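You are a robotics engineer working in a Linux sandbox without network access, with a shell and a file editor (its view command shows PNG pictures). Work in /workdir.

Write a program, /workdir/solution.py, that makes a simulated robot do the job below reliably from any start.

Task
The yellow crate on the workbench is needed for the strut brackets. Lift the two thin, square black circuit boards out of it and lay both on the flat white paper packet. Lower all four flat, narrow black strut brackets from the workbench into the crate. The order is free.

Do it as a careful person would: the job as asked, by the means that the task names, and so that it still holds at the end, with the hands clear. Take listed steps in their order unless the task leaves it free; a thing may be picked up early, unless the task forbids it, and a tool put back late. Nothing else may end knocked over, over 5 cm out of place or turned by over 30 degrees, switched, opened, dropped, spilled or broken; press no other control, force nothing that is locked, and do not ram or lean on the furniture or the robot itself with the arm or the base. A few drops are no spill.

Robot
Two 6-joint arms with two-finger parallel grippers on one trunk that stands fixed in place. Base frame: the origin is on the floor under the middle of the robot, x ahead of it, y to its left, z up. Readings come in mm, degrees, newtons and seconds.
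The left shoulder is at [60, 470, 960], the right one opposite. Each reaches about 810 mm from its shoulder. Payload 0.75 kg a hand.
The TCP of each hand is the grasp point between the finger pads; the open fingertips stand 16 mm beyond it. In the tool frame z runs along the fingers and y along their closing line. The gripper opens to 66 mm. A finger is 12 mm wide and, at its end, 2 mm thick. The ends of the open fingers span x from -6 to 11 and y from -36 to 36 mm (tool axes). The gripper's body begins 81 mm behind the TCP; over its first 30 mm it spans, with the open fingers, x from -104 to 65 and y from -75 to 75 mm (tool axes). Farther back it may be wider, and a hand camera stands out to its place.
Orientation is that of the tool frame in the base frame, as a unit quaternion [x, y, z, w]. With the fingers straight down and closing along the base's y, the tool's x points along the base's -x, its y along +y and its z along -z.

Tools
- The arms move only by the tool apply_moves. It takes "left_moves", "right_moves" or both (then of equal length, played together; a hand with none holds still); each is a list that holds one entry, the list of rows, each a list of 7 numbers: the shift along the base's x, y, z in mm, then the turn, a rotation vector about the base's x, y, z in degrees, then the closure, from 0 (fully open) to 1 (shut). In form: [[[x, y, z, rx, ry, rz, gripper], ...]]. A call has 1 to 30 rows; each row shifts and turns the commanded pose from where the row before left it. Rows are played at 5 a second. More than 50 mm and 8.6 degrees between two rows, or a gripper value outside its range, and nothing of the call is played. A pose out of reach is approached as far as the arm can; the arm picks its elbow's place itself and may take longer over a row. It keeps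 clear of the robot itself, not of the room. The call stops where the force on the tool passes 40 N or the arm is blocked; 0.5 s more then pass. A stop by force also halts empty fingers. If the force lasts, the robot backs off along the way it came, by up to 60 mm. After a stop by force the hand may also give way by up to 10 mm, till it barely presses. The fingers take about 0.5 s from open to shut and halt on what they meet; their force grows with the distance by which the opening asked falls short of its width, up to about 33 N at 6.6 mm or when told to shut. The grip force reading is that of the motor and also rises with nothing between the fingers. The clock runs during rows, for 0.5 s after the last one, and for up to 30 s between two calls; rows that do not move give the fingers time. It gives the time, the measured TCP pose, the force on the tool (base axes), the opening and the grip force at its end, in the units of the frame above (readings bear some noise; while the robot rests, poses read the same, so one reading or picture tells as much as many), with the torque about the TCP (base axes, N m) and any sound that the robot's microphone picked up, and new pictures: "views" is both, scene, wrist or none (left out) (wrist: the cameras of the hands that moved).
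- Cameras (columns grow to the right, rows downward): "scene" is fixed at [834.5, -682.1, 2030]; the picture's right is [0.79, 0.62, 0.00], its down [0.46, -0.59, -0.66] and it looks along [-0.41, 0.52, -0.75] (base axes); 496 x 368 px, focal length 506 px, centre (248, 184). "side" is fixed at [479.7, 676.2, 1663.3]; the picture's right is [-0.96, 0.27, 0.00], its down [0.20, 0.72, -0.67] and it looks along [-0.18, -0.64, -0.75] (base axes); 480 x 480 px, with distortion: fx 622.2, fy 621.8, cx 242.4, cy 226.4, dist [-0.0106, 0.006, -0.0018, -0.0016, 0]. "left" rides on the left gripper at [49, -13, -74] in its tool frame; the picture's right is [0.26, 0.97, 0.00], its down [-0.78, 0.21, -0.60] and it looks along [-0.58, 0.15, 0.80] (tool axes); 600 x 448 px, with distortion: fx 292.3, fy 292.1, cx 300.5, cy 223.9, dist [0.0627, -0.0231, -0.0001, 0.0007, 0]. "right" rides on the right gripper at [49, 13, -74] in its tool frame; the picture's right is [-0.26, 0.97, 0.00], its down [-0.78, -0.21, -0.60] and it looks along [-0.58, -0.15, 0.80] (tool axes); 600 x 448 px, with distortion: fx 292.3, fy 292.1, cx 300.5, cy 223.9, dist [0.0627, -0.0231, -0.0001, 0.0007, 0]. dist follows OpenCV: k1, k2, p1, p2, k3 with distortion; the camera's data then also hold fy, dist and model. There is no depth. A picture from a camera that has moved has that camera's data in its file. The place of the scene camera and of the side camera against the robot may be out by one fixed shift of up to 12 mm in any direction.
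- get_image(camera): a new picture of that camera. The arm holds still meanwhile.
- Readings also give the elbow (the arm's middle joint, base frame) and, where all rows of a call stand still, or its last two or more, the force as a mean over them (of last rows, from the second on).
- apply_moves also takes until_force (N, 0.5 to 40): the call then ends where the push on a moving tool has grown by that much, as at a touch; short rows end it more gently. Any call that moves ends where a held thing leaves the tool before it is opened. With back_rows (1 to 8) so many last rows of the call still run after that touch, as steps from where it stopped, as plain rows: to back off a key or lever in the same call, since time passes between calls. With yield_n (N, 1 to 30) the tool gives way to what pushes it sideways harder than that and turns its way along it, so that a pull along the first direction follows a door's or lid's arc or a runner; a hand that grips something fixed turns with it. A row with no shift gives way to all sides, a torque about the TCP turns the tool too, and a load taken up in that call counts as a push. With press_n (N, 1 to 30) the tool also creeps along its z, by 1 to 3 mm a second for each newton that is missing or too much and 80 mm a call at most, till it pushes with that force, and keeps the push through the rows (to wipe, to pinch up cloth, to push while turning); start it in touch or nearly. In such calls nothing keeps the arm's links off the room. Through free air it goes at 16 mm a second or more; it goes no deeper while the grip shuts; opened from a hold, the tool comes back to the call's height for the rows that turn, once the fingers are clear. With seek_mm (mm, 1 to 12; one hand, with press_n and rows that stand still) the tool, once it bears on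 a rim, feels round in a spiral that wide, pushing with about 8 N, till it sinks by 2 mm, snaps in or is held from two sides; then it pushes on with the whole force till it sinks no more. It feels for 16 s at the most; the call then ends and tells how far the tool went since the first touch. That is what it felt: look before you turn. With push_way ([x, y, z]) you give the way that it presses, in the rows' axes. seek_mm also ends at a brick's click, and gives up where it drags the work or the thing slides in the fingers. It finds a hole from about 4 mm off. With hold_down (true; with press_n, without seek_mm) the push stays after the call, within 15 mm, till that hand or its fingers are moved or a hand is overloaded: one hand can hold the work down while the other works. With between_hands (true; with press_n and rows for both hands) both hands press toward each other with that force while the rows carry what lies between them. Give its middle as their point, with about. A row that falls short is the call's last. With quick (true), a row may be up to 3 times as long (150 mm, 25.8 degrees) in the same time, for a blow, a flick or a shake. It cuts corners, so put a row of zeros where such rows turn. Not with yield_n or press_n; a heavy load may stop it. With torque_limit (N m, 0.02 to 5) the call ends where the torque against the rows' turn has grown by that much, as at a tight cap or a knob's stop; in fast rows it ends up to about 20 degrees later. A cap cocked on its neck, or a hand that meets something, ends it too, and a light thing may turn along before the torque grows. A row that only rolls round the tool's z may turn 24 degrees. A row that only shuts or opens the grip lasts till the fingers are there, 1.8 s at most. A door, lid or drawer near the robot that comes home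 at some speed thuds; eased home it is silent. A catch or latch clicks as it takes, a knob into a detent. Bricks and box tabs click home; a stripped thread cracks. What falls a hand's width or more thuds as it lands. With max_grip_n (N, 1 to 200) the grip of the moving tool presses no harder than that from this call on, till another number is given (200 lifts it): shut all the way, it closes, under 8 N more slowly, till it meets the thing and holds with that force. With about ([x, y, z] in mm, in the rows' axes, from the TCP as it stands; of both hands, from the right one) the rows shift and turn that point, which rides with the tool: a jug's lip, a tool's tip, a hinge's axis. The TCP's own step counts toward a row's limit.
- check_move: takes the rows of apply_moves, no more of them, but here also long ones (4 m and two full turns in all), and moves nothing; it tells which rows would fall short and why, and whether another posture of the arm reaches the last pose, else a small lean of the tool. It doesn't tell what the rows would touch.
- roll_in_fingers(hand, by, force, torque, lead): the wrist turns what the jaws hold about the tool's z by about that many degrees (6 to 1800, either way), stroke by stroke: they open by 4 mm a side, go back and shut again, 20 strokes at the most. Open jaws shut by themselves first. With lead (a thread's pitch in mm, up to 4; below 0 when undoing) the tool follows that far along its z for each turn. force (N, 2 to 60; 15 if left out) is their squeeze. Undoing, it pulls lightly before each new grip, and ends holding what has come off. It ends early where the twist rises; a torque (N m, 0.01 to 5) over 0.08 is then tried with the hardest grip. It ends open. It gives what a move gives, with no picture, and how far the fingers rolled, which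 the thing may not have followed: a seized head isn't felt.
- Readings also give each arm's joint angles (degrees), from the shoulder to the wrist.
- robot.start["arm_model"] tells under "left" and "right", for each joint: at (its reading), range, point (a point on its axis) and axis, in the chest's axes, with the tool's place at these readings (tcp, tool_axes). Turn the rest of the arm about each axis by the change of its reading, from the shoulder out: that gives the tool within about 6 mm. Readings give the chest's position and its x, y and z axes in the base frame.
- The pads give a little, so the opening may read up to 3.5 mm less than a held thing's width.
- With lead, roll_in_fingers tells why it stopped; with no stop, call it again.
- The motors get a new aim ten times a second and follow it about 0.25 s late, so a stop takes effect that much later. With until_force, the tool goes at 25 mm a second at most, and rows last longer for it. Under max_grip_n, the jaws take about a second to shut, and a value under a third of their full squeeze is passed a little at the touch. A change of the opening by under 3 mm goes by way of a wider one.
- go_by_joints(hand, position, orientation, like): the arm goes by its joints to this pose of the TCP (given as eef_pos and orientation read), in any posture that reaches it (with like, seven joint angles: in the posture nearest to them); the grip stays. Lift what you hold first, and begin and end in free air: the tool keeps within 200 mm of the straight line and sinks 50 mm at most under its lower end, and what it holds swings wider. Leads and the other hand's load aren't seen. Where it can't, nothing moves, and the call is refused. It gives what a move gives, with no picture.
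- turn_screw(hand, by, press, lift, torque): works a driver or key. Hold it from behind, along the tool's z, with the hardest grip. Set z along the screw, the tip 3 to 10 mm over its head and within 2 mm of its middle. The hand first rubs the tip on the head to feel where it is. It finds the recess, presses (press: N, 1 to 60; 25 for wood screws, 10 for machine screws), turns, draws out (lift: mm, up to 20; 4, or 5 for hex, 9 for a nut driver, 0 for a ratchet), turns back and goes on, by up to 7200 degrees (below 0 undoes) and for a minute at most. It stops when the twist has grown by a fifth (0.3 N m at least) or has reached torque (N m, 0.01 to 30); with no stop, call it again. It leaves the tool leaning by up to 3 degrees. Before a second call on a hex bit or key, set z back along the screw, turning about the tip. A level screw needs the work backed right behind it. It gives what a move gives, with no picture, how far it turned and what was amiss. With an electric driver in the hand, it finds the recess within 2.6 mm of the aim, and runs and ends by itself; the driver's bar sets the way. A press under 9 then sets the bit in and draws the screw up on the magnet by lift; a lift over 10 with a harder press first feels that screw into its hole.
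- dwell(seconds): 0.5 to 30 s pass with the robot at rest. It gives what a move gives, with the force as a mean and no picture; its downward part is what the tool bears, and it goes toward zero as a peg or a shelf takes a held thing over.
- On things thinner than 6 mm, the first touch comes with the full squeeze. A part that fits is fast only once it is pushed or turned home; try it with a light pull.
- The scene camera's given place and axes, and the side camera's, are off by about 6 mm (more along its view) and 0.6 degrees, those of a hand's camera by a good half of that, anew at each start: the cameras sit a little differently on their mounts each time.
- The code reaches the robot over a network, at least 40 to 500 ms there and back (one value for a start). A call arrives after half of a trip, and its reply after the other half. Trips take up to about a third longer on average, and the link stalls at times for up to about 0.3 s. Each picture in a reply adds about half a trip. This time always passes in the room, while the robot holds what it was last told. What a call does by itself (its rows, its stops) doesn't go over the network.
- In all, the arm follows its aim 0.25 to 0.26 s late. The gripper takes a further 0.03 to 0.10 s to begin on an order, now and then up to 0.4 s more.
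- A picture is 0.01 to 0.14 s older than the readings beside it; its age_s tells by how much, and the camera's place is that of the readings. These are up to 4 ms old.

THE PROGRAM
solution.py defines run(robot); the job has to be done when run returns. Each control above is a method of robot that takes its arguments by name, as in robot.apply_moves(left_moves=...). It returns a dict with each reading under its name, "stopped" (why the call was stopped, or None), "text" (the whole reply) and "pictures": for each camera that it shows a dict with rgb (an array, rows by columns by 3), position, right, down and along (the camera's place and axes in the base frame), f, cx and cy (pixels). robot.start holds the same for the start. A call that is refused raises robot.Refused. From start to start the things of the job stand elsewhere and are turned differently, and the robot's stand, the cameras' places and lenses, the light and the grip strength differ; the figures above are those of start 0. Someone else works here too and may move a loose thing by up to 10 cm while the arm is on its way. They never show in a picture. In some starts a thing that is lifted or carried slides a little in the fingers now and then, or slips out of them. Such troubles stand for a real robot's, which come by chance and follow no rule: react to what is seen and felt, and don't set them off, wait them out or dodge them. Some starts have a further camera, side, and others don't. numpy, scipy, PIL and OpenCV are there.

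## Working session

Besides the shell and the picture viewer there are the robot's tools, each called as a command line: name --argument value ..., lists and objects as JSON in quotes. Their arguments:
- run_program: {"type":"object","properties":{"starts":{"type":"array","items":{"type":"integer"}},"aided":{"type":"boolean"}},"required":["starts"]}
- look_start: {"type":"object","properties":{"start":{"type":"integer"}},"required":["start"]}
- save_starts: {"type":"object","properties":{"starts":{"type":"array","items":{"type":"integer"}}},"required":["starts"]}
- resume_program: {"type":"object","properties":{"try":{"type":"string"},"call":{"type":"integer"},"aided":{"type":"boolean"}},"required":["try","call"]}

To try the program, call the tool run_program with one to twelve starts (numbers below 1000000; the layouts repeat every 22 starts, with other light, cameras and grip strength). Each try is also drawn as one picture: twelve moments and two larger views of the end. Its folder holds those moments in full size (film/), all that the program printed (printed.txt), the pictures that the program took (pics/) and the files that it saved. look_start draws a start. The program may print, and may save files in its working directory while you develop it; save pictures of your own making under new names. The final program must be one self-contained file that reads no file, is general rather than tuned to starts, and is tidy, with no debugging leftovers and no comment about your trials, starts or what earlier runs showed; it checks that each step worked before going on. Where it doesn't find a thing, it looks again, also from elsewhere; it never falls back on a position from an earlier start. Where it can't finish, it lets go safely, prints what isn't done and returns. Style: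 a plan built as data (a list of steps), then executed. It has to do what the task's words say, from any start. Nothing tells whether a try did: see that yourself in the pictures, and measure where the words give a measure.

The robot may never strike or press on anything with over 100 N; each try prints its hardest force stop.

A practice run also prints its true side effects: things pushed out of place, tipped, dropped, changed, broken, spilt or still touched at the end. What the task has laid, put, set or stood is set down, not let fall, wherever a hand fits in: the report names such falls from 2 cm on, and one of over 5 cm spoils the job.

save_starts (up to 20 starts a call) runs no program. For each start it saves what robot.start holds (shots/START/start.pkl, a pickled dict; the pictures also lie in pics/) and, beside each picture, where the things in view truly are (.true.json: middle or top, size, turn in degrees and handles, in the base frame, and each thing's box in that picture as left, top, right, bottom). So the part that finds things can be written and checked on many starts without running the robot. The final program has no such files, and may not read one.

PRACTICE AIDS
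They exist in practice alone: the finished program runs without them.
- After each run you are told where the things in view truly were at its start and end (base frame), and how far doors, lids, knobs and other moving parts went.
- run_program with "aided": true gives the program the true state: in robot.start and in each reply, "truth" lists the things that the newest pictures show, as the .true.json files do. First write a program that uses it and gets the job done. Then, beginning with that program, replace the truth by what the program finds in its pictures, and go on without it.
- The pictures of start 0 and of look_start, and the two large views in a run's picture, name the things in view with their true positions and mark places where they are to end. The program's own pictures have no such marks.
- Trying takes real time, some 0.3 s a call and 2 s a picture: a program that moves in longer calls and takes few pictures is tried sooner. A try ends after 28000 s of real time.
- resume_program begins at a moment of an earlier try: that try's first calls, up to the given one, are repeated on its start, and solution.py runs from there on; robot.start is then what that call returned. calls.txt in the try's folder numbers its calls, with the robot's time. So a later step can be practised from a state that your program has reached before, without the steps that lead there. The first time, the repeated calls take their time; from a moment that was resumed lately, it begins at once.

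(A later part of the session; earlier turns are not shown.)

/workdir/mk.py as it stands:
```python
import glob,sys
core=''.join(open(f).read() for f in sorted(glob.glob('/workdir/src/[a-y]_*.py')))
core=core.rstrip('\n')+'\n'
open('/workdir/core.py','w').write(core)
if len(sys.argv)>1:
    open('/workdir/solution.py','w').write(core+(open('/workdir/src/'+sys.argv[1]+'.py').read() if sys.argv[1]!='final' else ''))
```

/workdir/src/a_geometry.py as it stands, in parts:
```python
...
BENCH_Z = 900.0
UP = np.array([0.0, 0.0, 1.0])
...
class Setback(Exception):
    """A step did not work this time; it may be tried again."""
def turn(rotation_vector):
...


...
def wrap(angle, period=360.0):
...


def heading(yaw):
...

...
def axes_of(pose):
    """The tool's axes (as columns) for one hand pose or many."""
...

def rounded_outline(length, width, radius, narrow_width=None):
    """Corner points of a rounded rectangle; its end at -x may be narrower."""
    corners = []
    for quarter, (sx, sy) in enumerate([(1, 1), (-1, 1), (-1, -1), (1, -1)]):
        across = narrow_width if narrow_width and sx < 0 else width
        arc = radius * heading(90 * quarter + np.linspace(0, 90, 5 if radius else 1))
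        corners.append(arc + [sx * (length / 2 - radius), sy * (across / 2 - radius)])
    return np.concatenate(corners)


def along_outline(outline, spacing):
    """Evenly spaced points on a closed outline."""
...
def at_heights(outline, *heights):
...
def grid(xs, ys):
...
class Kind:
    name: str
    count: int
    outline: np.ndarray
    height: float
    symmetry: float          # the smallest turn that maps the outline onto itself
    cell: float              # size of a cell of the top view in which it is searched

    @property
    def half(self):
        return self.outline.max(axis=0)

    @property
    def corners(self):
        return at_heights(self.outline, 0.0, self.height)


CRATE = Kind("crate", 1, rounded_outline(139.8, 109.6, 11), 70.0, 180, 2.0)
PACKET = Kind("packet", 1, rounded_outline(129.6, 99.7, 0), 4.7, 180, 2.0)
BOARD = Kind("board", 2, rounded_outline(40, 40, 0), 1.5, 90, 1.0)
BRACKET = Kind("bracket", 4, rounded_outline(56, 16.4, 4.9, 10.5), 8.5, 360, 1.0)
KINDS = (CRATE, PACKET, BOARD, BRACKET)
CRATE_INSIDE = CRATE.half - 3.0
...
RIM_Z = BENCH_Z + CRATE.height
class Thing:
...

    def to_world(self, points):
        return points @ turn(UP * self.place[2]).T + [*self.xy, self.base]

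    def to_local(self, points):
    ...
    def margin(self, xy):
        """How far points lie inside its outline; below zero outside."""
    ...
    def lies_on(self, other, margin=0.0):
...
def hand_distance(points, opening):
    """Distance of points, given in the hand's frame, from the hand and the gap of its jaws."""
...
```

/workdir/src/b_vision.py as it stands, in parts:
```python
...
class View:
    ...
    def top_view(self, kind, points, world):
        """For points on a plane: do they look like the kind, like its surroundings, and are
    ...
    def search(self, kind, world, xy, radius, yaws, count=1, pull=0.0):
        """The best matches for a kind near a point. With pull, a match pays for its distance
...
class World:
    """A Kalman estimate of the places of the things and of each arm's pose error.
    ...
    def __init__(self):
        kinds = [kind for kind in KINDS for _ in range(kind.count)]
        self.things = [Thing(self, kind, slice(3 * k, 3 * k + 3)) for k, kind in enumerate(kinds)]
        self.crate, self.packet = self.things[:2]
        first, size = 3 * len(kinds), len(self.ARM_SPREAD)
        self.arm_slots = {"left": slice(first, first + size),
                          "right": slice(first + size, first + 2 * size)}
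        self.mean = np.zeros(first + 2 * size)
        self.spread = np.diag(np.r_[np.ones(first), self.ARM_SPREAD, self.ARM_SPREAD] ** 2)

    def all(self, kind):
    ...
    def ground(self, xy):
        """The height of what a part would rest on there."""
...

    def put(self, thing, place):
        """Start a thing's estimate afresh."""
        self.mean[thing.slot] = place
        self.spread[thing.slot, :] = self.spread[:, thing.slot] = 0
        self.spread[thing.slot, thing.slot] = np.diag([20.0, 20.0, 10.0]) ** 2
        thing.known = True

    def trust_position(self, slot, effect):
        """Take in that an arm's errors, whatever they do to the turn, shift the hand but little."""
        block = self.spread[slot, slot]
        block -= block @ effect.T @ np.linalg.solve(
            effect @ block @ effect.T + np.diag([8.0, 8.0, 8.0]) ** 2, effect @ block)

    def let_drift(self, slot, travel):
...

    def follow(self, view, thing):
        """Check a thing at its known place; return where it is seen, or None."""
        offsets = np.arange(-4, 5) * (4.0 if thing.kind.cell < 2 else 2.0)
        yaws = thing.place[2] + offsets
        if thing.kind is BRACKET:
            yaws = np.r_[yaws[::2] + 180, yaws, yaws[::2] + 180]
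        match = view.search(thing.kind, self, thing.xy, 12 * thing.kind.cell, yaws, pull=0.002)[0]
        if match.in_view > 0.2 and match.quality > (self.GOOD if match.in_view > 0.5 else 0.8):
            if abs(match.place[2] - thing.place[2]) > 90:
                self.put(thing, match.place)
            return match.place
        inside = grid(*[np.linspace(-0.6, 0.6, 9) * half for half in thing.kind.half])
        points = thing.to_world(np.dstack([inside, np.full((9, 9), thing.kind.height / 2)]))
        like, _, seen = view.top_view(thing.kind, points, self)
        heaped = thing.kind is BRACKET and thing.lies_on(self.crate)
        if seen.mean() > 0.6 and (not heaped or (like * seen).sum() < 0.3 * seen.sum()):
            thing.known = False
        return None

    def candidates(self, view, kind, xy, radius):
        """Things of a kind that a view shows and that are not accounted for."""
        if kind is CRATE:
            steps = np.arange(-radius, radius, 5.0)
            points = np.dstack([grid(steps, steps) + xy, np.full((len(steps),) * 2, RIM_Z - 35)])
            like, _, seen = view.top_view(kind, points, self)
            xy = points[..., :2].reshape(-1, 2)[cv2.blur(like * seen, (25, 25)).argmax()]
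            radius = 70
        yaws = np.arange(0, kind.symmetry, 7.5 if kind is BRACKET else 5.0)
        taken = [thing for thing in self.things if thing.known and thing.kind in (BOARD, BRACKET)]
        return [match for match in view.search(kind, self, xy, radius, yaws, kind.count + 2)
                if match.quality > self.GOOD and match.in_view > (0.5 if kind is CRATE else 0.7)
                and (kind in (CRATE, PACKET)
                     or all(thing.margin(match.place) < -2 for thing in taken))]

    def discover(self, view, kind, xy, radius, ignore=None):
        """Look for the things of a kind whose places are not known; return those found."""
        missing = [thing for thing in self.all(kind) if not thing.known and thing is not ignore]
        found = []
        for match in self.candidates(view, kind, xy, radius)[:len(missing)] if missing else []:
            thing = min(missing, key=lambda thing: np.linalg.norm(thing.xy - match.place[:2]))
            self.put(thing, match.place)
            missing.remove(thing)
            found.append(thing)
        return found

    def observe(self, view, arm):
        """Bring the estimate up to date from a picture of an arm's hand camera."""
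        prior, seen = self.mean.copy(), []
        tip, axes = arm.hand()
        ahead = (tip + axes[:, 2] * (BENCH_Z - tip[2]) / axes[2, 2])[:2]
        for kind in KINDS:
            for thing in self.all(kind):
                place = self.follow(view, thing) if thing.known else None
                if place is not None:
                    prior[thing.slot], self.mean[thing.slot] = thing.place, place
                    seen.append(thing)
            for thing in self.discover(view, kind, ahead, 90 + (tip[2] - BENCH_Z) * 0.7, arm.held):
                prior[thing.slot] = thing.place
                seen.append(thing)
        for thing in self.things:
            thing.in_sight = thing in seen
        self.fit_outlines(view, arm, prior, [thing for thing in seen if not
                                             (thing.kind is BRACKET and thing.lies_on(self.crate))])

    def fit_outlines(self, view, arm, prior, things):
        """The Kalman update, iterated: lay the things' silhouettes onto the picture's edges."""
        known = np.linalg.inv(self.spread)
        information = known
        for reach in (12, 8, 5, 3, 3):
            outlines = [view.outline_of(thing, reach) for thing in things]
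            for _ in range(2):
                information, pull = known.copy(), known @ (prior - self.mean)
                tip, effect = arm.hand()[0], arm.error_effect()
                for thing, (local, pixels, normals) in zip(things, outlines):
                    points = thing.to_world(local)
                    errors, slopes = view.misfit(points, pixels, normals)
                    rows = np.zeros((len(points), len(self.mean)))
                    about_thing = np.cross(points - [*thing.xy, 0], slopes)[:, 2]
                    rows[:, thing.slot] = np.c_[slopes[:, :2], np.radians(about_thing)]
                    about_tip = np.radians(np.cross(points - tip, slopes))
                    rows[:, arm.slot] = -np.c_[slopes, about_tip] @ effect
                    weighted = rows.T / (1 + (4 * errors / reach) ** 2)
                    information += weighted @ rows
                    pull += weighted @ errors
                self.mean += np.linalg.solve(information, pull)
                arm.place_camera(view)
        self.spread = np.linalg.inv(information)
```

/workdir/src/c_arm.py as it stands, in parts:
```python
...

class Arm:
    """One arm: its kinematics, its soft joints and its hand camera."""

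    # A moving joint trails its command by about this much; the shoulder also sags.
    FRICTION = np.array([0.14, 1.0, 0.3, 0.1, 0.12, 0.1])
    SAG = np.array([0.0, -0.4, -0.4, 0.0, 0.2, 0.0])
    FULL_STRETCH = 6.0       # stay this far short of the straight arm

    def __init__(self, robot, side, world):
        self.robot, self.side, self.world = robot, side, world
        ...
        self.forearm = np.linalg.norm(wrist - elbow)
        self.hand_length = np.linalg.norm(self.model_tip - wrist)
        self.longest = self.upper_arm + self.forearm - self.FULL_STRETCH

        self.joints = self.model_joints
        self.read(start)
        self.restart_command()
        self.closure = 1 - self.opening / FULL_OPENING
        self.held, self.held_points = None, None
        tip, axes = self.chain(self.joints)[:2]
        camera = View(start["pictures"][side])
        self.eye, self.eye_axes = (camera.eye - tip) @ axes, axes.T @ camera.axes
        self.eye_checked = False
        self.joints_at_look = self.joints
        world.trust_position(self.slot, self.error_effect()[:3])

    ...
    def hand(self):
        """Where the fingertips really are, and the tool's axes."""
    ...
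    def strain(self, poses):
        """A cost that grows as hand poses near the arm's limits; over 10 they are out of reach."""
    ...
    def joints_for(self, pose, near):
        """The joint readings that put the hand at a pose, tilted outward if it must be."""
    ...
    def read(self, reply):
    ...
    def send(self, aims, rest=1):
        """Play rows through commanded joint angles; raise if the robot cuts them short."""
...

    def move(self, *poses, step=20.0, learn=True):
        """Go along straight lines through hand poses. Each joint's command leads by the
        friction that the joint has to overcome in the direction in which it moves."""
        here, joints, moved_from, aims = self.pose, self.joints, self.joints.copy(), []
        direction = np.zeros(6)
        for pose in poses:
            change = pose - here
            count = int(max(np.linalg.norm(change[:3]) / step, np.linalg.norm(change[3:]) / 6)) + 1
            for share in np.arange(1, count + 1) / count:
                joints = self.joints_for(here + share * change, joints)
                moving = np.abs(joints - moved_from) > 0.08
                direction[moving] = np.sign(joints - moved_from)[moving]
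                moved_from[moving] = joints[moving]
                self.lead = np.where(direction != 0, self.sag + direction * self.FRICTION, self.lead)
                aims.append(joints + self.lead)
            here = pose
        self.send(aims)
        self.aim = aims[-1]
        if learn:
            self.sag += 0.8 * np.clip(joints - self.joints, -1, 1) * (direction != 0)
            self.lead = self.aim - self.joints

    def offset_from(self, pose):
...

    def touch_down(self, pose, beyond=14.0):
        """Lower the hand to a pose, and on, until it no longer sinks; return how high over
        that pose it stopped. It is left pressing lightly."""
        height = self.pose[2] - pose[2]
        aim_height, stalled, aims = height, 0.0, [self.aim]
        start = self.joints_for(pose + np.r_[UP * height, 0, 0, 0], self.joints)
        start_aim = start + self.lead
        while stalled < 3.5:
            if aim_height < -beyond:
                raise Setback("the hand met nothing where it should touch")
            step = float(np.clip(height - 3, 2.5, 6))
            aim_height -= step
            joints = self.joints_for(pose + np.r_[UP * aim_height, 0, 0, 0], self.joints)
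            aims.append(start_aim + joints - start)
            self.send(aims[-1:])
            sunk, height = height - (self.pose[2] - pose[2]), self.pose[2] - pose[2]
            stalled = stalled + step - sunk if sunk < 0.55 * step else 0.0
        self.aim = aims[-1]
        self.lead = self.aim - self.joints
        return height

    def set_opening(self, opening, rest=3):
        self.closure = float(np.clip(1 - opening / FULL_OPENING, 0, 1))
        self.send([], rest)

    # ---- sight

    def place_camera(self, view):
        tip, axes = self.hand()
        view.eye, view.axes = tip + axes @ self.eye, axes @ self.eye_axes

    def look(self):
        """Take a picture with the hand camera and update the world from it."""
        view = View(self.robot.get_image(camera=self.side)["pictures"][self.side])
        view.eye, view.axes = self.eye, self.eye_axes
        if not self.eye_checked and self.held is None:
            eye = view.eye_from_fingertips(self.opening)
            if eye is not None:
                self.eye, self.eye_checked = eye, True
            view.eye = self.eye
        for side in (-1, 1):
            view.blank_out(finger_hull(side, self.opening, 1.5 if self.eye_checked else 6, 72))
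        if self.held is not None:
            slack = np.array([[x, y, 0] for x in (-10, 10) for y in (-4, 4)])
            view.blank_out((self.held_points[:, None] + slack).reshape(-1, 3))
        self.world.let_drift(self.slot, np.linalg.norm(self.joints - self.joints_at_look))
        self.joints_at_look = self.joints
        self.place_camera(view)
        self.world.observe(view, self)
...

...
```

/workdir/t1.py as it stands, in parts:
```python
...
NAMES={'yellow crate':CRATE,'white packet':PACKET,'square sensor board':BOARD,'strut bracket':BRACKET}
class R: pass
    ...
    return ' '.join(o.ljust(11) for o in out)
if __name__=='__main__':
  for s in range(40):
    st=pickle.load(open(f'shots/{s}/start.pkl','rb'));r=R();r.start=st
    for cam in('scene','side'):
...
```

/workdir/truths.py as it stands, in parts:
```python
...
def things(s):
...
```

```bash
cd /workdir && python3 - <<'E'
s=open('src/b_vision.py').read()
old=s[s.index("    def put(self, thing, place):"):s.index("    def trust_position")]
new='''    def put(self, thing, place):
        """Start a thing's estimate afresh; the parts that lie on it go along."""
        place = np.array(place, float)
        place[2] = thing.place[2] + wrap(place[2] - thing.place[2], thing.kind.symmetry)
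        for part in self.parts if thing not in self.parts else []:
            if part.known and thing.margin(part.xy) > 0:
                self.put(part, carried(part.place, thing.place, place))
        self.mean[thing.slot] = place
        self.spread[thing.slot, :] = self.spread[:, thing.slot] = 0
        self.spread[thing.slot, thing.slot] = np.diag([20.0, 20.0, 10.0]) ** 2
        thing.known = True

'''
s=s.replace(old,new)
s=s.replace("self.crate, self.packet = self.things[:2]","self.crate, self.packet, *self.parts = self.things")
old=s[s.index("    def follow(self, view, thing):"):s.index("    def candidates")]
new='''    def follow(self, view, thing):
        """Look for a thing at and near its known place. Forget the place if it is seen empty."""
        kind, place = thing.kind, thing.place
        for _ in range(3):
            yaws = place[2] + np.arange(-4, 5) * 4.0 / kind.cell
            if kind is BRACKET:
                yaws = np.r_[yaws[::2] + 180, yaws, yaws[::2] + 180]
            match = view.search(kind, self, place[:2], 12 * kind.cell, yaws, pull=0.002)[0]
            step, place = np.linalg.norm(match.place[:2] - place[:2]), match.place
            if step < 8 * kind.cell or match.in_view < 0.7:
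                break
        if match.in_view > 0.35 and match.quality > self.GOOD and self.is_vacant(place, thing):
            return match
        inside = grid(*[np.linspace(-0.6, 0.6, 9) * half for half in kind.half])
        points = thing.to_world(np.dstack([inside, np.full((9, 9), kind.height / 2)]))
        if view.top_view(kind, points, self)[2].mean() > 0.6 and not thing.heaped:
            thing.known = False
        return None

    def is_vacant(self, place, thing):
        """Whether no other part is known to lie at a place that a thing is taken to have."""
        return thing not in self.parts or all(part.margin(place) < -2 for part in self.parts
                                              if part.known and part is not thing)

'''
s=s.replace(old,new)
old=s[s.index("        taken = [thing for thing in self.things"):s.index("    def fit_outlines")]
new='''        return [match for match in view.search(kind, self, xy, radius, yaws, kind.count + 2)
                if match.quality > self.GOOD and match.in_view > (0.5 if kind.count == 1 else 0.7)]

    def discover(self, view, kind, xy, radius, held=None):
        """Look for the things of a kind whose places are not known; return those found."""
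        missing = [thing for thing in self.all(kind) if not thing.known and thing is not held]
        found = []
        for match in self.candidates(view, kind, xy, radius) if missing else []:
            if missing and self.is_vacant(match.place, missing[0]):
                thing = min(missing, key=lambda thing: np.linalg.norm(thing.xy - match.place[:2]))
                self.put(thing, match.place)
                missing.remove(thing)
                found.append(thing)
        return found

    def observe(self, view, arm):
        """Bring the estimate up to date from a picture of an arm's hand camera."""
        tip, axes = arm.hand()
        ahead = (tip + axes[:, 2] * (BENCH_Z - tip[2]) / axes[2, 2])[:2]
        guesses = {}
        for kind in KINDS:
            lost = [thing for thing in (self.crate, self.packet) if not thing.known]
            for thing in self.all(kind):
                if thing.known and not any(under.margin(thing.xy) > 0 for under in lost):
                    match = self.follow(view, thing)
                    if match:
                        if np.linalg.norm(match.place - thing.place) > 12:
                            self.put(thing, match.place)
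                        guesses[thing] = match.place
            for thing in self.discover(view, kind, ahead, 90 + (tip[2] - BENCH_Z) * 0.7,
                                       arm.load and arm.load.thing):
                guesses[thing] = thing.place
        prior = self.mean.copy()
        for thing in self.things:
            thing.in_sight = thing in guesses
            if thing.in_sight and not thing.heaped:
                self.mean[thing.slot] += wrap(guesses[thing] - thing.place)
        self.fit_outlines(view, arm, prior, [thing for thing in guesses if not thing.heaped])

'''
s=s.replace(old,new)
open('src/b_vision.py','w').write(s)

s=open('src/a_geometry.py').read()
s=s.replace('''def rounded_outline(''','''def carried(place, old, new):
    """Where a place (x, y, yaw) gets to when what it rides on goes from one place to another."""
    change = new[2] - old[2]
    return np.r_[new[:2] + turn(UP * change)[:2, :2] @ (place[:2] - old[:2]), place[2] + change]


def rounded_outline(''')
s=s.replace('''    def to_world(self, points):''','''    @property
    def heaped(self):
        """Brackets in the crate may lie on one another, so that their outlines tell little."""
        return self.kind is BRACKET and self.lies_on(self.world.crate, -5)

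    def to_world(self, points):''')
open('src/a_geometry.py','w').write(s)

s=open('src/c_arm.py').read()
s=s.replace('''class Arm:
''','''class Load(NamedTuple):
    """A held part, with the middle of its underside and its axes in the hand's frame."""
    thing: Thing
    middle: np.ndarray
    axes: np.ndarray

    @property
    def corners(self):
        return self.thing.kind.corners @ self.axes.T + self.middle

    def distance(self, points):
        local = (points - self.middle) @ self.axes
        return np.maximum((np.abs(local[..., :2]) - self.thing.kind.half).max(axis=-1), -local[..., 2])


class Arm:
''')
s=s.replace("        self.held, self.held_points = None, None\n","        self.load = None\n")
s=s.replace("and self.held is None:","and not self.load:")
s=s.replace("        if self.held is not None:\n","        if self.load:\n")
s=s.replace("self.held_points[:, None]","self.load.corners[:, None]")
s=s.replace("""        self.send(aims)
        self.aim = aims[-1]
        if learn:
            self.sag += 0.8 * np.clip(joints - self.joints, -1, 1) * (direction != 0)
            self.lead = self.aim - self.joints
""","""        self.send(aims)
        self.sag += 0.8 * np.clip(joints - self.joints, -1, 1) * (direction != 0)
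        self.lead = aims[-1] - self.joints
""").replace("step=20.0, learn=True","step=20.0")
old=s[s.index("    def touch_down"):s.index("    def set_opening")]
new='''    def touch_down(self, pose, beyond=14.0):
        """Lower the hand to a pose, and on, until it no longer sinks; return how high over
        that pose it stopped. It is left pressing lightly."""
        height = aim_height = self.pose[2] - pose[2]
        stalled = 0.0
        while stalled < 3.5:
            if aim_height < -beyond:
                raise Setback("the hand met nothing where it should touch")
            step = float(np.clip(height - 3, 2.5, 6))
            aim_height -= step
            aim = self.joints_for(raised(pose, aim_height), self.joints) + self.lead
            self.send([aim])
            sunk, height = height - (self.pose[2] - pose[2]), self.pose[2] - pose[2]
            stalled = stalled + step - sunk if sunk < 0.55 * step else 0.0
        self.lead = aim - self.joints
        return height

'''
s=s.replace(old,new)
s=s.replace('''    # ---- sight
''','''    def take(self, thing):
        """Note that the closed fingers hold a part, which they have centred and lined up."""
        tip, axes = self.hand()
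        yaw = self.pose[3] + wrap(thing.place[2] - self.pose[3] + 45, 360) // 90 * 90
        middle = (np.r_[thing.xy, thing.base] - tip) @ axes * [1, 0, 1]
        self.load = Load(thing, middle, axes.T @ turn(UP * yaw))
        thing.known = False

    def load_place(self):
        """The place (x, y, yaw) over which the held part is."""
        tip, axes = self.hand()
        along = axes @ self.load.axes[:, 0]
        return np.r_[(tip + axes @ self.load.middle)[:2], np.degrees(np.arctan2(along[1], along[0]))]

    # ---- sight
''')
open('src/c_arm.py','w').write(s)
s=open('src/a_geometry.py').read()
s=s.replace('''def carried(''','''def raised(pose, height):
    return pose + [0, 0, height, 0, 0, 0]


def carried(''')
s=s.replace('''    cell: float              # size of a cell of the top view in which it is searched
''','''    cell: float              # size of a cell of the top view in which it is searched
    width: float = 0.0       # what the fingers close on
    play: float = 0.0        # the room that the fingers leave on each side as they come down
''')
s=s.replace("1.5, 90, 1.0)","1.5, 90, 1.0, width=40.0, play=5.0)").replace("8.5, 360, 1.0)","8.5, 360, 1.0, width=14.0, play=7.0)")
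open('src/a_geometry.py','w').write(s)
E
cat > src/d_plan.py <<'E'

# ---------------------------------------------------------------------------------- planning

TRAVEL_Z = RIM_Z + 25        # the fingertips' height between places
FEASIBLE = 16.0              # the highest cost of a pose that is still gone to
RELEASE_PLAY = 4.0           # how far each finger draws back from a part that it lets go


@dataclass
class Aim:
    """A hand pose that belongs to a thing, and follows it as its estimate gets better."""
    anchor: Thing
    anchor_place: np.ndarray
    planned: np.ndarray
    opening: float
    cost: float

    @property
    def pose(self):
        x, y, yaw = carried(self.planned[[0, 1, 3]], self.anchor_place, self.anchor.place)
        return np.r_[x, y, self.planned[2], yaw, self.planned[4:]]

    @property
    def stale(self):
        return not self.anchor.known or np.linalg.norm(self.anchor.place - self.anchor_place) > 10


def minimise(cost, low, high):
    """Sample ever more narrowly round the best parameters so far; return them and their cost."""
    random = np.random.default_rng(0)
    best, spread = (low + high) / 2, (high - low) / 3
    for _ in range(7):
        trials = np.clip(best + random.normal(size=(90, len(best))) * spread, low, high)
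        trials[0] = best
        costs = cost(trials)
        best, spread = trials[costs.argmin()], spread * 0.65
    return best, costs.min()


class Planner:
    """Chooses hand poses that the arm reaches with ease and that keep clear of things."""

    def __init__(self, arm):
        self.arm, self.world = arm, arm.world

    def crowding(self, poses, opening, ignore=None):
        """A cost for hand poses that bring the hand or its load near the crate or a part."""
        axes, load, cost = axes_of(poses), self.arm.load, np.zeros(len(poses))
        for thing in (self.world.crate, *self.world.parts):
            kind = thing.kind
            near = thing.margin(poses).max() > (-130 if kind is CRATE else -50)
            if thing is ignore or not thing.known or not near:
                continue
            points = at_heights(along_outline(kind.outline, 6), kind.height)
            if kind is CRATE:
                inside = along_outline(kind.outline * CRATE_INSIDE / kind.half, 6)
                points = np.r_[points, at_heights(inside, kind.height), at_heights(inside[::2], 35, 8)]
            local = (thing.to_world(points) - poses[:, None, :3]) @ axes
            gap = hand_distance(local, opening)
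            gap = (np.minimum(gap, load.distance(local)) if load else gap).min(axis=1)
            toll = (np.maximum((7 if kind is CRATE else 6) - gap, 0) / 2) ** 2
            cost += 4 * np.tanh(toll / 12) if thing.heaped else toll
        return cost

    def aim_near(self, anchor, spot, yaw, freedom, opening, ground, judge=None, ignore=None):
        """The best pose in which the hand, or its load, touches the ground near a spot.
        Freedom tells how far it may stray: along and across the yaw, in yaw, and in roll."""
        yaw = self.arm.bearing(spot) + wrap(yaw - self.arm.bearing(spot))
        lowest = np.array([[x, y * opening / 2, 0] for x in (-4.8, 4.8) for y in (-1, 1)])
        lowest = np.r_[lowest, self.arm.load.corners] if self.arm.load else lowest

        def poses_of(trials):
            along, across, skew, roll, lean = trials.T
            xy = spot + along[:, None] * heading(yaw) + across[:, None] * heading(yaw + 90)
            poses = np.c_[xy, np.zeros(len(xy)), yaw + skew, lean, roll]
            poses[:, 2] = ground - (axes_of(poses)[:, 2] @ lowest.T).min(axis=1)
            return poses

        def cost(trials):
            poses = poses_of(trials)
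            return (((trials[:, :4] / freedom) ** 2).sum(axis=1) + ((poses[:, 4] - 8) / 14) ** 2
                    + ((poses[:, 3] - self.arm.bearing(spot)) / 100) ** 2 + self.arm.strain(poses)
                    + self.crowding(poses, opening, ignore) + (judge(poses) if judge else 0))

        best, least = minimise(cost, np.r_[np.negative(freedom), -14], np.r_[freedom, 36])
        return Aim(anchor, anchor.place.copy(), poses_of(best[None])[0], opening, least)

    def grasps(self, part):
        kind = part.kind
        freedom, step = ((9, 1.5, 5, 1.5), 90) if kind is BOARD else ((12, 2, 10, 6), 180)
        return [self.aim_near(part, part.xy, part.place[2] + quarter, freedom,
                              kind.width + 2 * kind.play, part.base, ignore=part)
                for quarter in range(0, 360, step)]

    def set_downs(self, target):
        """Poses that lay the held part on the packet or on the crate's floor, level if possible."""
        load = self.arm.load
        slots = [(-30, 0), (30, 0)] if target.kind is PACKET else grid([-29, 29], [-13, 13]).reshape(-1, 2)

        def judge(poses):
            axes = axes_of(poses)
            corners = poses[:, None, :3] + load.corners @ axes.transpose(0, 2, 1)
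            tilt = np.degrees(np.arccos(np.clip(axes[:, 2] @ load.axes[:, 2], -1, 1)))
            overhang = np.maximum(11 - target.margin(corners).min(axis=1), 0)
            return (tilt / 12) ** 2 + ((overhang / 3) ** 2 if target.kind is PACKET else overhang / 20)

        aims = []
        for slot in slots:
            spot = target.to_world(np.r_[slot, 0])[:2]
            yaws = target.place[2] + np.arange(0, 360, 90)
            aims += [self.aim_near(target, spot, yaw, (20, 16, 45, 9), self.arm.opening + 2 * RELEASE_PLAY,
                                   self.world.ground(spot), judge)
                     for yaw in yaws if abs(wrap(yaw - self.arm.bearing(spot))) < 100]
        return aims

    def wall_grips(self):
        """Poses that straddle the rim of the crate's long wall on the arm's side."""
        crate = self.world.crate
        side = np.sign(crate.to_local(self.arm.shoulder)[1])
        spot = crate.to_world(np.array([0, side * (CRATE.half[1] - 1.5), 0]))[:2]
        return [self.aim_near(crate, spot, crate.place[2] + half, (35, 0.1, 0.1, 0.1), 26, RIM_Z - 16,
                              ignore=crate) for half in (0, 180)]

    def way_up(self, pose, opening, ignore=None):
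        """Poses from a low one up to the height of travel: straight up, unless the arm's reach
        makes the hand lean more and draw back."""
        changes = np.stack(np.meshgrid([0, 3, 6, 10, 15], [0, -3, 3], [0, 1.5, 3, 5]), axis=-1)
        back, aside, tilt = changes.reshape(-1, 3).T
        bearing, way = self.arm.bearing(pose), [pose]
        outward = heading(bearing - pose[3]) * [1, -1] * [1, -1]
        while way[-1][2] < TRAVEL_Z - 1:
            rise = min(14, TRAVEL_Z - way[-1][2])
            shift = -back[:, None] * heading(bearing) + aside[:, None] * heading(bearing + 90)
            poses = raised(way[-1], rise) + np.c_[shift * (len(way) > 1), 0 * tilt, 0 * tilt,
                                                  tilt[:, None] * outward]
            cost = (back / 12) ** 2 + (aside / 5) ** 2 + (tilt / 5) ** 2 + self.arm.strain(poses)
            way.append(poses[(cost + self.crowding(poses, opening, ignore)).argmin()])
        return way

    def lookout(self, xy, height, swing=0.0):
        """A pose from which the hand camera sees a point on the bench, steeply and past the fingers."""
        yaw, point = self.arm.bearing(xy) + swing, np.r_[xy, BENCH_Z]

        def poses_of(trials):
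            level = np.ones(len(trials))
            return np.c_[xy + trials[:, :2], level * (BENCH_Z + height), level * yaw, trials[:, 2], 0 * level]

        def cost(trials):
            poses = poses_of(trials)
            axes = axes_of(poses)
            ray = point - poses[:, :3] - axes @ self.arm.eye
            ray /= np.linalg.norm(ray, axis=1, keepdims=True)
            astray = (ray[:, None] @ axes)[:, 0] - [-0.24, -self.arm.eye[1] / 200, 0.97]
            return (((astray / 0.1) ** 2).sum(axis=1) + ((ray[:, :2] / 0.3) ** 2).sum(axis=1)
                    + ((poses[:, 4] - 5) / 15) ** 2 + self.arm.strain(poses))

        best = minimise(cost, np.array([-250, -250, -5]), np.array([250, 250, 40]))[0]
        return poses_of(best[None])[0]
E
sed -i 's/ \* \[1, -1\] \* \[1, -1\]$//' src/d_plan.py
python3 mk.py
cat > t4.py <<'E'
from t1 import *
def world_of(s):
    st=pickle.load(open(f'shots/{s}/start.pkl','rb'));r=R();r.start=st
    w=World();T=things(s);a=Arm(r,'left' if s%22==0 else 'right',w)
    for k in KINDS:
        for t,x in zip(w.all(k),[x for x in T if NAMES.get(x['name']) is k]):
            w.put(t,[*x['centre'][:2],x['yaw']+(0 if k is BRACKET else 90)])
    return w,a
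if __name__=='__main__':
  p=np.array([0,0,0,20,5,7.]);print(axes_of(p)[:,2],heading(20),heading(110))
  for s in map(int,sys.argv[1:]):
    w,a=world_of(s);P=Planner(a);print('==',s,'lookout',P.lookout(w.crate.xy,150))
    for kind,target in ((BOARD,w.packet),(BRACKET,w.crate)):
        todo=[t for t in w.all(kind) if t.known]
        while todo:
            t0=time.time()
            g=min((x for t in todo for x in P.grasps(t)),key=lambda x:x.cost);t=g.anchor;todo.remove(t)
            a.joints=a.joints_for(g.pose,a.model_joints);a.opening=kind.width;a.take(t)
            way=P.way_up(g.pose,kind.width);wc=max((a.strain(p[None])+P.crowding(p[None],kind.width))[0] for p in way)
            d=min(P.set_downs(target),key=lambda x:x.cost)
            way2=P.way_up(d.pose,d.opening);wc2=max((a.strain(p[None])+P.crowding(p[None],d.opening))[0] for p in way2)
            a.joints=a.joints_for(d.pose,a.model_joints);w.put(t,a.load_place());a.load=None
            I=lambda p:' '.join('%d'%round(x) for x in p)
            print(kind.name[:3],'%.1f/%.1f'%(g.cost,wc),I(g.pose),'top',I((way[-1]-g.pose)[[0,1,4,5]]),'| %.1f/%.1f'%(d.cost,wc2),I(d.pose[3:]),'at',I(target.to_local(np.r_[t.xy,0])[:2]),I([wrap(t.place[2]-target.place[2],180)]),'top',I((way2[-1]-d.pose)[[0,1,4,5]]),'%.1fs'%(time.time()-t0))
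E
python3 t4.py 0 2 8 12 21 15 10
```

```text
[ 0.   0.1 -1. ] [0.9 0.3] [-0.3  0.9]
== 0 lookout [ 285.2  187.3 1050.   -50.7   -2.9    0. ]
boa 5.1/0.0 549 243 906 -113 11 0 top -277 -70 0 0 | 0.0/0.0 -23 10 0 at 30 0 0 top 0 0 0 0 0.7s
boa 5.3/0.0 494 267 906 67 11 0 top -187 -59 0 0 | 0.0/0.0 -23 10 0 at -30 0 0 top 0 0 0 0 0.6s
bra 0.1/0.0 316 199 901 -44 8 0 top 126 -120 3 2 | 0.1/0.0 -45 9 0 at 25 -12 90 top 0 0 0 0 1.2s
bra 0.2/0.5 279 163 901 -44 9 0 top 153 3 0 0 | 0.1/0.0 -45 8 -1 at -26 -14 -90 top 0 0 0 0 1.2s
bra 0.2/0.0 281 162 901 -45 8 -1 top 181 -29 0 0 | 4.1/4.0 -46 8 -1 at -26 -14 89 top 0 0 0 0 1.2s
bra 0.3/0.0 315 199 901 -46 7 0 top 95 -76 0 0 | 4.1/4.0 -46 7 1 at 25 -12 90 top 0 0 0 0 1.1s
== 2 lookout [ 365.8  -52.4 1050.    53.8    9.2    0. ]
boa 4.8/0.1 565 -186 906 9 11 0 top -150 166 6 7 | 0.1/0.1 9 10 0 at 29 -1 -82 top 0 0 7 3 0.8s
boa 4.9/0.1 557 -129 905 17 5 0 top -194 109 3 5 | 1.3/0.3 17 14 1 at -27 -8 -74 top -2 -2 9 3 0.6s
bra 0.0/0.0 363 -6 901 91 8 0 top 55 -200 0 0 | 0.2/0.0 91 8 1 at -25 14 -89 top 0 0 5 -3 1.1s
bra 0.3/0.0 414 -9 901 84 10 1 top 54 -178 0 0 | 0.3/0.1 84 11 -1 at 25 15 84 top 0 0 6 -4 1.0s
bra 0.0/0.4 364 -9 901 90 8 0 top 108 -131 0 0 | 4.2/4.0 90 8 1 at -25 11 -90 top 0 0 4 -3 0.9s
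bra 0.6/0.0 414 -8 901 92 9 0 top 13 -145 0 0 | 4.3/4.0 91 11 -1 at 25 12 -89 top 0 0 7 -6 0.9s
== 8 lookout [ 394.1  -22.6 1050.    52.8   17.5    0. ]
boa 16.7/12.5 631 -193 907 12 20 1 top -216 217 7 10 | 1.5/0.3 11 22 1 at 33 -17 -87 top -3 -1 9 2 0.6s
boa 25.1/78.8 626 -134 908 21 36 0 top -165 157 6 7 | 2.9/0.1 21 30 0 at -25 -14 -77 top 0 0 7 1 0.5s
bra 0.0/0.0 417 35 901 88 8 0 top 52 -191 0 0 | 2.5/0.8 88 18 -1 at -22 5 88 top -5 -7 8 -5 1.1s
bra 0.2/0.1 456 30 901 89 10 1 top 62 -166 4 -1 | 5.1/2.2 90 18 -6 at 17 4 89 top -4 -5 9 -7 1.0s
bra 0.2/0.4 416 34 901 88 14 -1 top 105 -125 9 -2 | 6.0/5.1 88 17 0 at -23 6 88 top -4 -12 7 -5 0.9s
bra 0.7/0.0 455 32 901 90 9 1 top 19 -137 2 9 | 8.9/5.5 90 19 -7 at 16 2 89 top -4 -5 9 -7 0.9s
== 12 lookout [ 408.2  -60.7 1050.    49.9   13.6    0. ]
boa 5.3/0.5 601 -169 905 30 8 0 top -187 145 6 7 | 1.7/0.3 30 17 0 at -30 -16 88 top -3 -1 9 0 0.8s
boa 6.3/4.6 636 -217 906 28 19 0 top -172 196 7 8 | 1.2/0.1 28 21 0 at 29 -11 86 top 0 0 9 -1 0.6s
bra 0.1/0.0 414 -27 901 92 8 0 top 55 -180 0 0 | 0.3/0.1 92 8 1 at -25 -7 -88 top -2 -2 6 -5 1.1s
bra 0.2/0.0 461 -25 901 89 9 1 top 57 -162 0 0 | 1.4/0.4 90 13 -4 at 22 -2 89 top -2 -2 7 -6 1.0s
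bra 0.0/0.4 414 -27 901 92 8 0 top 108 -113 7 -2 | 4.3/4.0 92 8 1 at -25 -7 -88 top -2 -2 6 -5 0.9s
bra 0.6/0.0 461 -25 901 90 8 0 top 17 -128 0 1 | 5.4/4.3 90 13 -4 at 22 -5 89 top -2 -2 7 -6 0.9s
== 21 lookout [ 414.2  -96.  1050.    46.5    8.5    0. ]
boa 4.7/0.1 608 -278 906 -8 11 0 top -145 206 4 4 | 0.2/0.1 -8 11 1 at -32 -2 6 top 0 0 7 3 0.5s
boa 4.8/0.1 657 -292 905 2 5 0 top -243 222 2 2 | 2.6/0.6 3 17 1 at 19 -4 17 top -3 -1 10 3 0.3s
bra 0.1/0.0 413 -56 901 91 8 0 top 55 -201 0 0 | 0.2/0.1 91 8 1 at -25 14 -89 top 0 0 2 -2 1.1s
bra 0.2/0.0 467 -80 901 -1 9 1 top 51 -157 0 0 | 0.3/0.1 0 9 0 at 31 -10 0 top 0 0 5 5 1.0s
bra 0.1/0.4 465 -55 901 0 8 0 top 57 -135 0 0 | 3.5/2.5 -1 13 4 at 26 15 0 top 0 0 4 4 0.9s
bra 0.5/0.0 413 -58 901 91 7 0 top 63 -145 0 0 | 4.2/4.0 90 8 1 at -26 13 -90 top 0 0 2 -2 0.8s
== 15 lookout [ 332.8  -78.9 1050.    55.1    0.2    0. ]
boa 4.7/0.0 530 -276 906 16 11 0 top -165 206 0 0 | 0.0/0.0 16 10 0 at 30 0 -87 top 0 0 0 0 0.6s
boa 4.9/0.0 516 -218 905 14 5 0 top -202 148 0 0 | 0.1/0.0 14 6 0 at -30 0 -89 top 0 0 0 0 0.5s
bra 0.0/0.0 313 -56 901 91 8 0 top 55 -200 0 0 | 0.2/0.0 91 8 1 at -25 14 -89 top 0 0 0 0 1.1s
bra 0.3/0.0 364 -60 901 89 10 1 top 54 -177 0 0 | 0.2/0.0 89 8 0 at 25 14 89 top 0 0 0 0 1.0s
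bra 0.0/0.4 314 -59 901 90 8 0 top 108 -131 0 0 | 4.2/4.0 90 8 1 at -25 11 -90 top 0 0 0 0 0.9s
bra 0.6/0.0 364 -59 901 89 9 0 top 13 -144 0 0 | 4.2/4.0 88 9 -1 at 25 11 88 top 0 0 0 0 0.9s
== 10 lookout [ 365.8  -52.4 1050.    53.8    9.2    0. ]
boa 4.8/0.1 539 -255 906 13 11 0 top -124 235 6 7 | 0.0/0.0 13 9 0 at -30 0 4 top 0 0 0 0 0.5s
boa 4.9/0.1 595 -247 905 11 5 0 top -232 227 3 5 | 0.2/0.0 11 9 1 at 27 -1 2 top -3 -1 7 1 0.3s
bra 0.0/0.0 363 -6 901 91 8 0 top 55 -200 0 0 | 0.2/0.0 91 8 1 at -25 14 -89 top 0 0 5 -3 1.1s
bra 0.3/0.0 414 -9 901 84 10 1 top 54 -178 0 0 | 0.3/0.1 84 11 -1 at 25 15 84 top 0 0 6 -4 1.0s
bra 0.0/0.4 364 -9 901 90 8 0 top 108 -131 0 0 | 4.2/4.0 90 8 1 at -25 11 -90 top 0 0 4 -3 1.0s
bra 0.6/0.0 414 -8 901 92 9 0 top 13 -145 0 0 | 4.3/4.0 91 11 -1 at 25 12 -89 top -2 -2 6 -5 0.9s
```

```bash
cd /workdir && python3 - <<'E'
s=open('src/d_plan.py').read()
old=s[s.index("            overhang = np.maximum(11"):s.index("        aims = []")]
new='''            overhang = np.maximum(11 - target.margin(corners).min(axis=1), 0)
            askew = np.sin(np.radians(poses[:, 3] - target.place[2])) ** 2
            return (tilt / 12) ** 2 + ((overhang / 3) ** 2 if target.kind is PACKET else 3 * askew)

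'''
s=s.replace(old,new)
open('src/d_plan.py','w').write(s)
E
sed -i 's/width=40.0, play=5.0/width=40.0, play=4.5/' src/a_geometry.py; sed -i 's/I(g.pose),/I(g.planned),/; s/way\[-1\]-g.pose/way[-1]-g.planned/' t4.py; python3 mk.py; python3 t4.py 2 8 12 21
```

```text
[ 0.   0.1 -1. ] [0.9 0.3] [-0.3  0.9]
== 2 lookout [ 365.8  -52.4 1050.    53.8    9.2    0. ]
boa 3.8/0.1 415 -20 906 0 11 0 top 0 0 6 7 | 0.1/0.1 9 10 0 at 29 -1 -82 top 0 0 7 3 0.8s
boa 3.9/0.1 363 -20 905 0 3 0 top 0 0 3 5 | 1.6/0.3 15 13 2 at -27 -8 -76 top -2 -2 8 3 0.6s
bra 0.0/0.0 419 -206 901 56 8 0 top 0 0 0 0 | 0.4/0.2 0 9 0 at 28 -10 0 top -2 -2 5 6 1.1s
bra 0.3/0.0 468 -186 901 54 10 1 top 0 0 0 0 | 0.6/0.1 6 6 3 at -20 11 6 top 0 0 3 3 1.0s
bra 0.0/0.4 472 -140 901 54 8 0 top 0 0 0 0 | 4.4/4.0 1 10 0 at 28 -10 1 top 0 0 6 7 0.9s
bra 0.6/0.0 427 -153 901 -38 9 0 top 0 0 0 0 | 4.7/4.0 6 5 3 at -25 10 6 top 0 0 3 3 0.9s
== 8 lookout [ 394.1  -22.6 1050.    52.8   17.5    0. ]
boa 16.6/12.7 423 29 906 1 20 0 top -8 -6 7 10 | 1.5/0.3 11 22 1 at 33 -17 -86 top -3 -1 9 2 0.6s
boa 25.1/78.8 474 30 908 0 36 0 top -13 -6 6 7 | 2.9/0.1 21 30 0 at -25 -14 -77 top 0 0 7 1 0.5s
bra 0.0/0.0 469 -156 901 56 8 0 top 0 0 0 0 | 3.8/2.0 0 14 4 at -17 -4 1 top -5 -7 7 10 1.1s
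bra 0.2/0.1 518 -136 901 54 10 1 top 0 0 4 -1 | 7.6/6.0 0 14 4 at -13 -4 1 top -5 -7 7 10 1.0s
bra 0.2/0.4 521 -91 901 54 14 -1 top 0 0 9 -2 | 11.4/7.7 19 25 9 at 38 25 21 top -12 -15 8 5 0.9s
bra 0.7/0.0 477 -103 901 -38 9 1 top -2 -2 2 9 | 11.5/9.6 2 16 3 at -16 -4 2 top -4 -5 7 9 0.8s
== 12 lookout [ 408.2  -60.7 1050.    49.9   13.6    0. ]
boa 4.4/0.3 419 -20 906 0 9 0 top -2 -2 7 8 | 1.6/0.3 30 17 0 at -30 -17 88 top -3 -1 9 0 0.9s
boa 5.3/4.3 469 -20 906 0 19 0 top -4 -4 7 8 | 1.2/0.1 28 21 0 at 29 -11 86 top 0 0 9 -1 0.6s
bra 0.1/0.0 469 -207 901 56 8 0 top 0 0 0 0 | 0.8/0.2 3 9 3 at -22 8 3 top -2 -2 6 7 1.2s
bra 0.2/0.0 518 -187 901 53 9 1 top 0 0 0 0 | 1.6/1.0 0 16 0 at 31 -10 0 top -4 -4 6 7 1.1s
bra 0.0/0.4 522 -140 901 54 8 0 top 0 0 7 -2 | 4.9/4.2 6 8 4 at -22 9 7 top 0 0 6 6 1.0s
bra 0.6/0.0 477 -153 901 -38 8 0 top 0 0 0 1 | 5.7/4.6 1 17 0 at 28 -10 1 top -4 -4 6 6 0.9s
== 21 lookout [ 414.2  -96.  1050.    46.5    8.5    0. ]
boa 3.7/0.1 465 -70 906 0 11 0 top -2 -2 4 4 | 0.2/0.1 -8 11 1 at -32 -2 6 top 0 0 7 3 0.6s
boa 3.8/0.0 413 -70 905 0 3 0 top 0 0 3 3 | 3.0/0.7 2 17 2 at 20 -4 16 top -3 -1 10 3 0.3s
bra 0.1/0.0 469 -257 901 56 8 0 top 0 0 0 0 | 0.2/0.1 0 8 -1 at 28 -11 0 top 0 0 5 5 1.1s
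bra 0.2/0.0 518 -237 901 53 9 1 top 0 0 0 0 | 0.4/0.1 1 7 2 at -20 11 1 top 0 0 2 2 1.1s
bra 0.1/0.4 522 -190 901 54 8 0 top 0 0 0 0 | 4.2/4.0 1 9 -1 at 30 -10 1 top 0 0 6 5 1.0s
bra 0.5/0.0 477 -203 901 -38 7 0 top 0 0 0 0 | 3.5/1.5 2 -2 -5 at -34 -15 1 top 0 -4 4 4 0.9s
```

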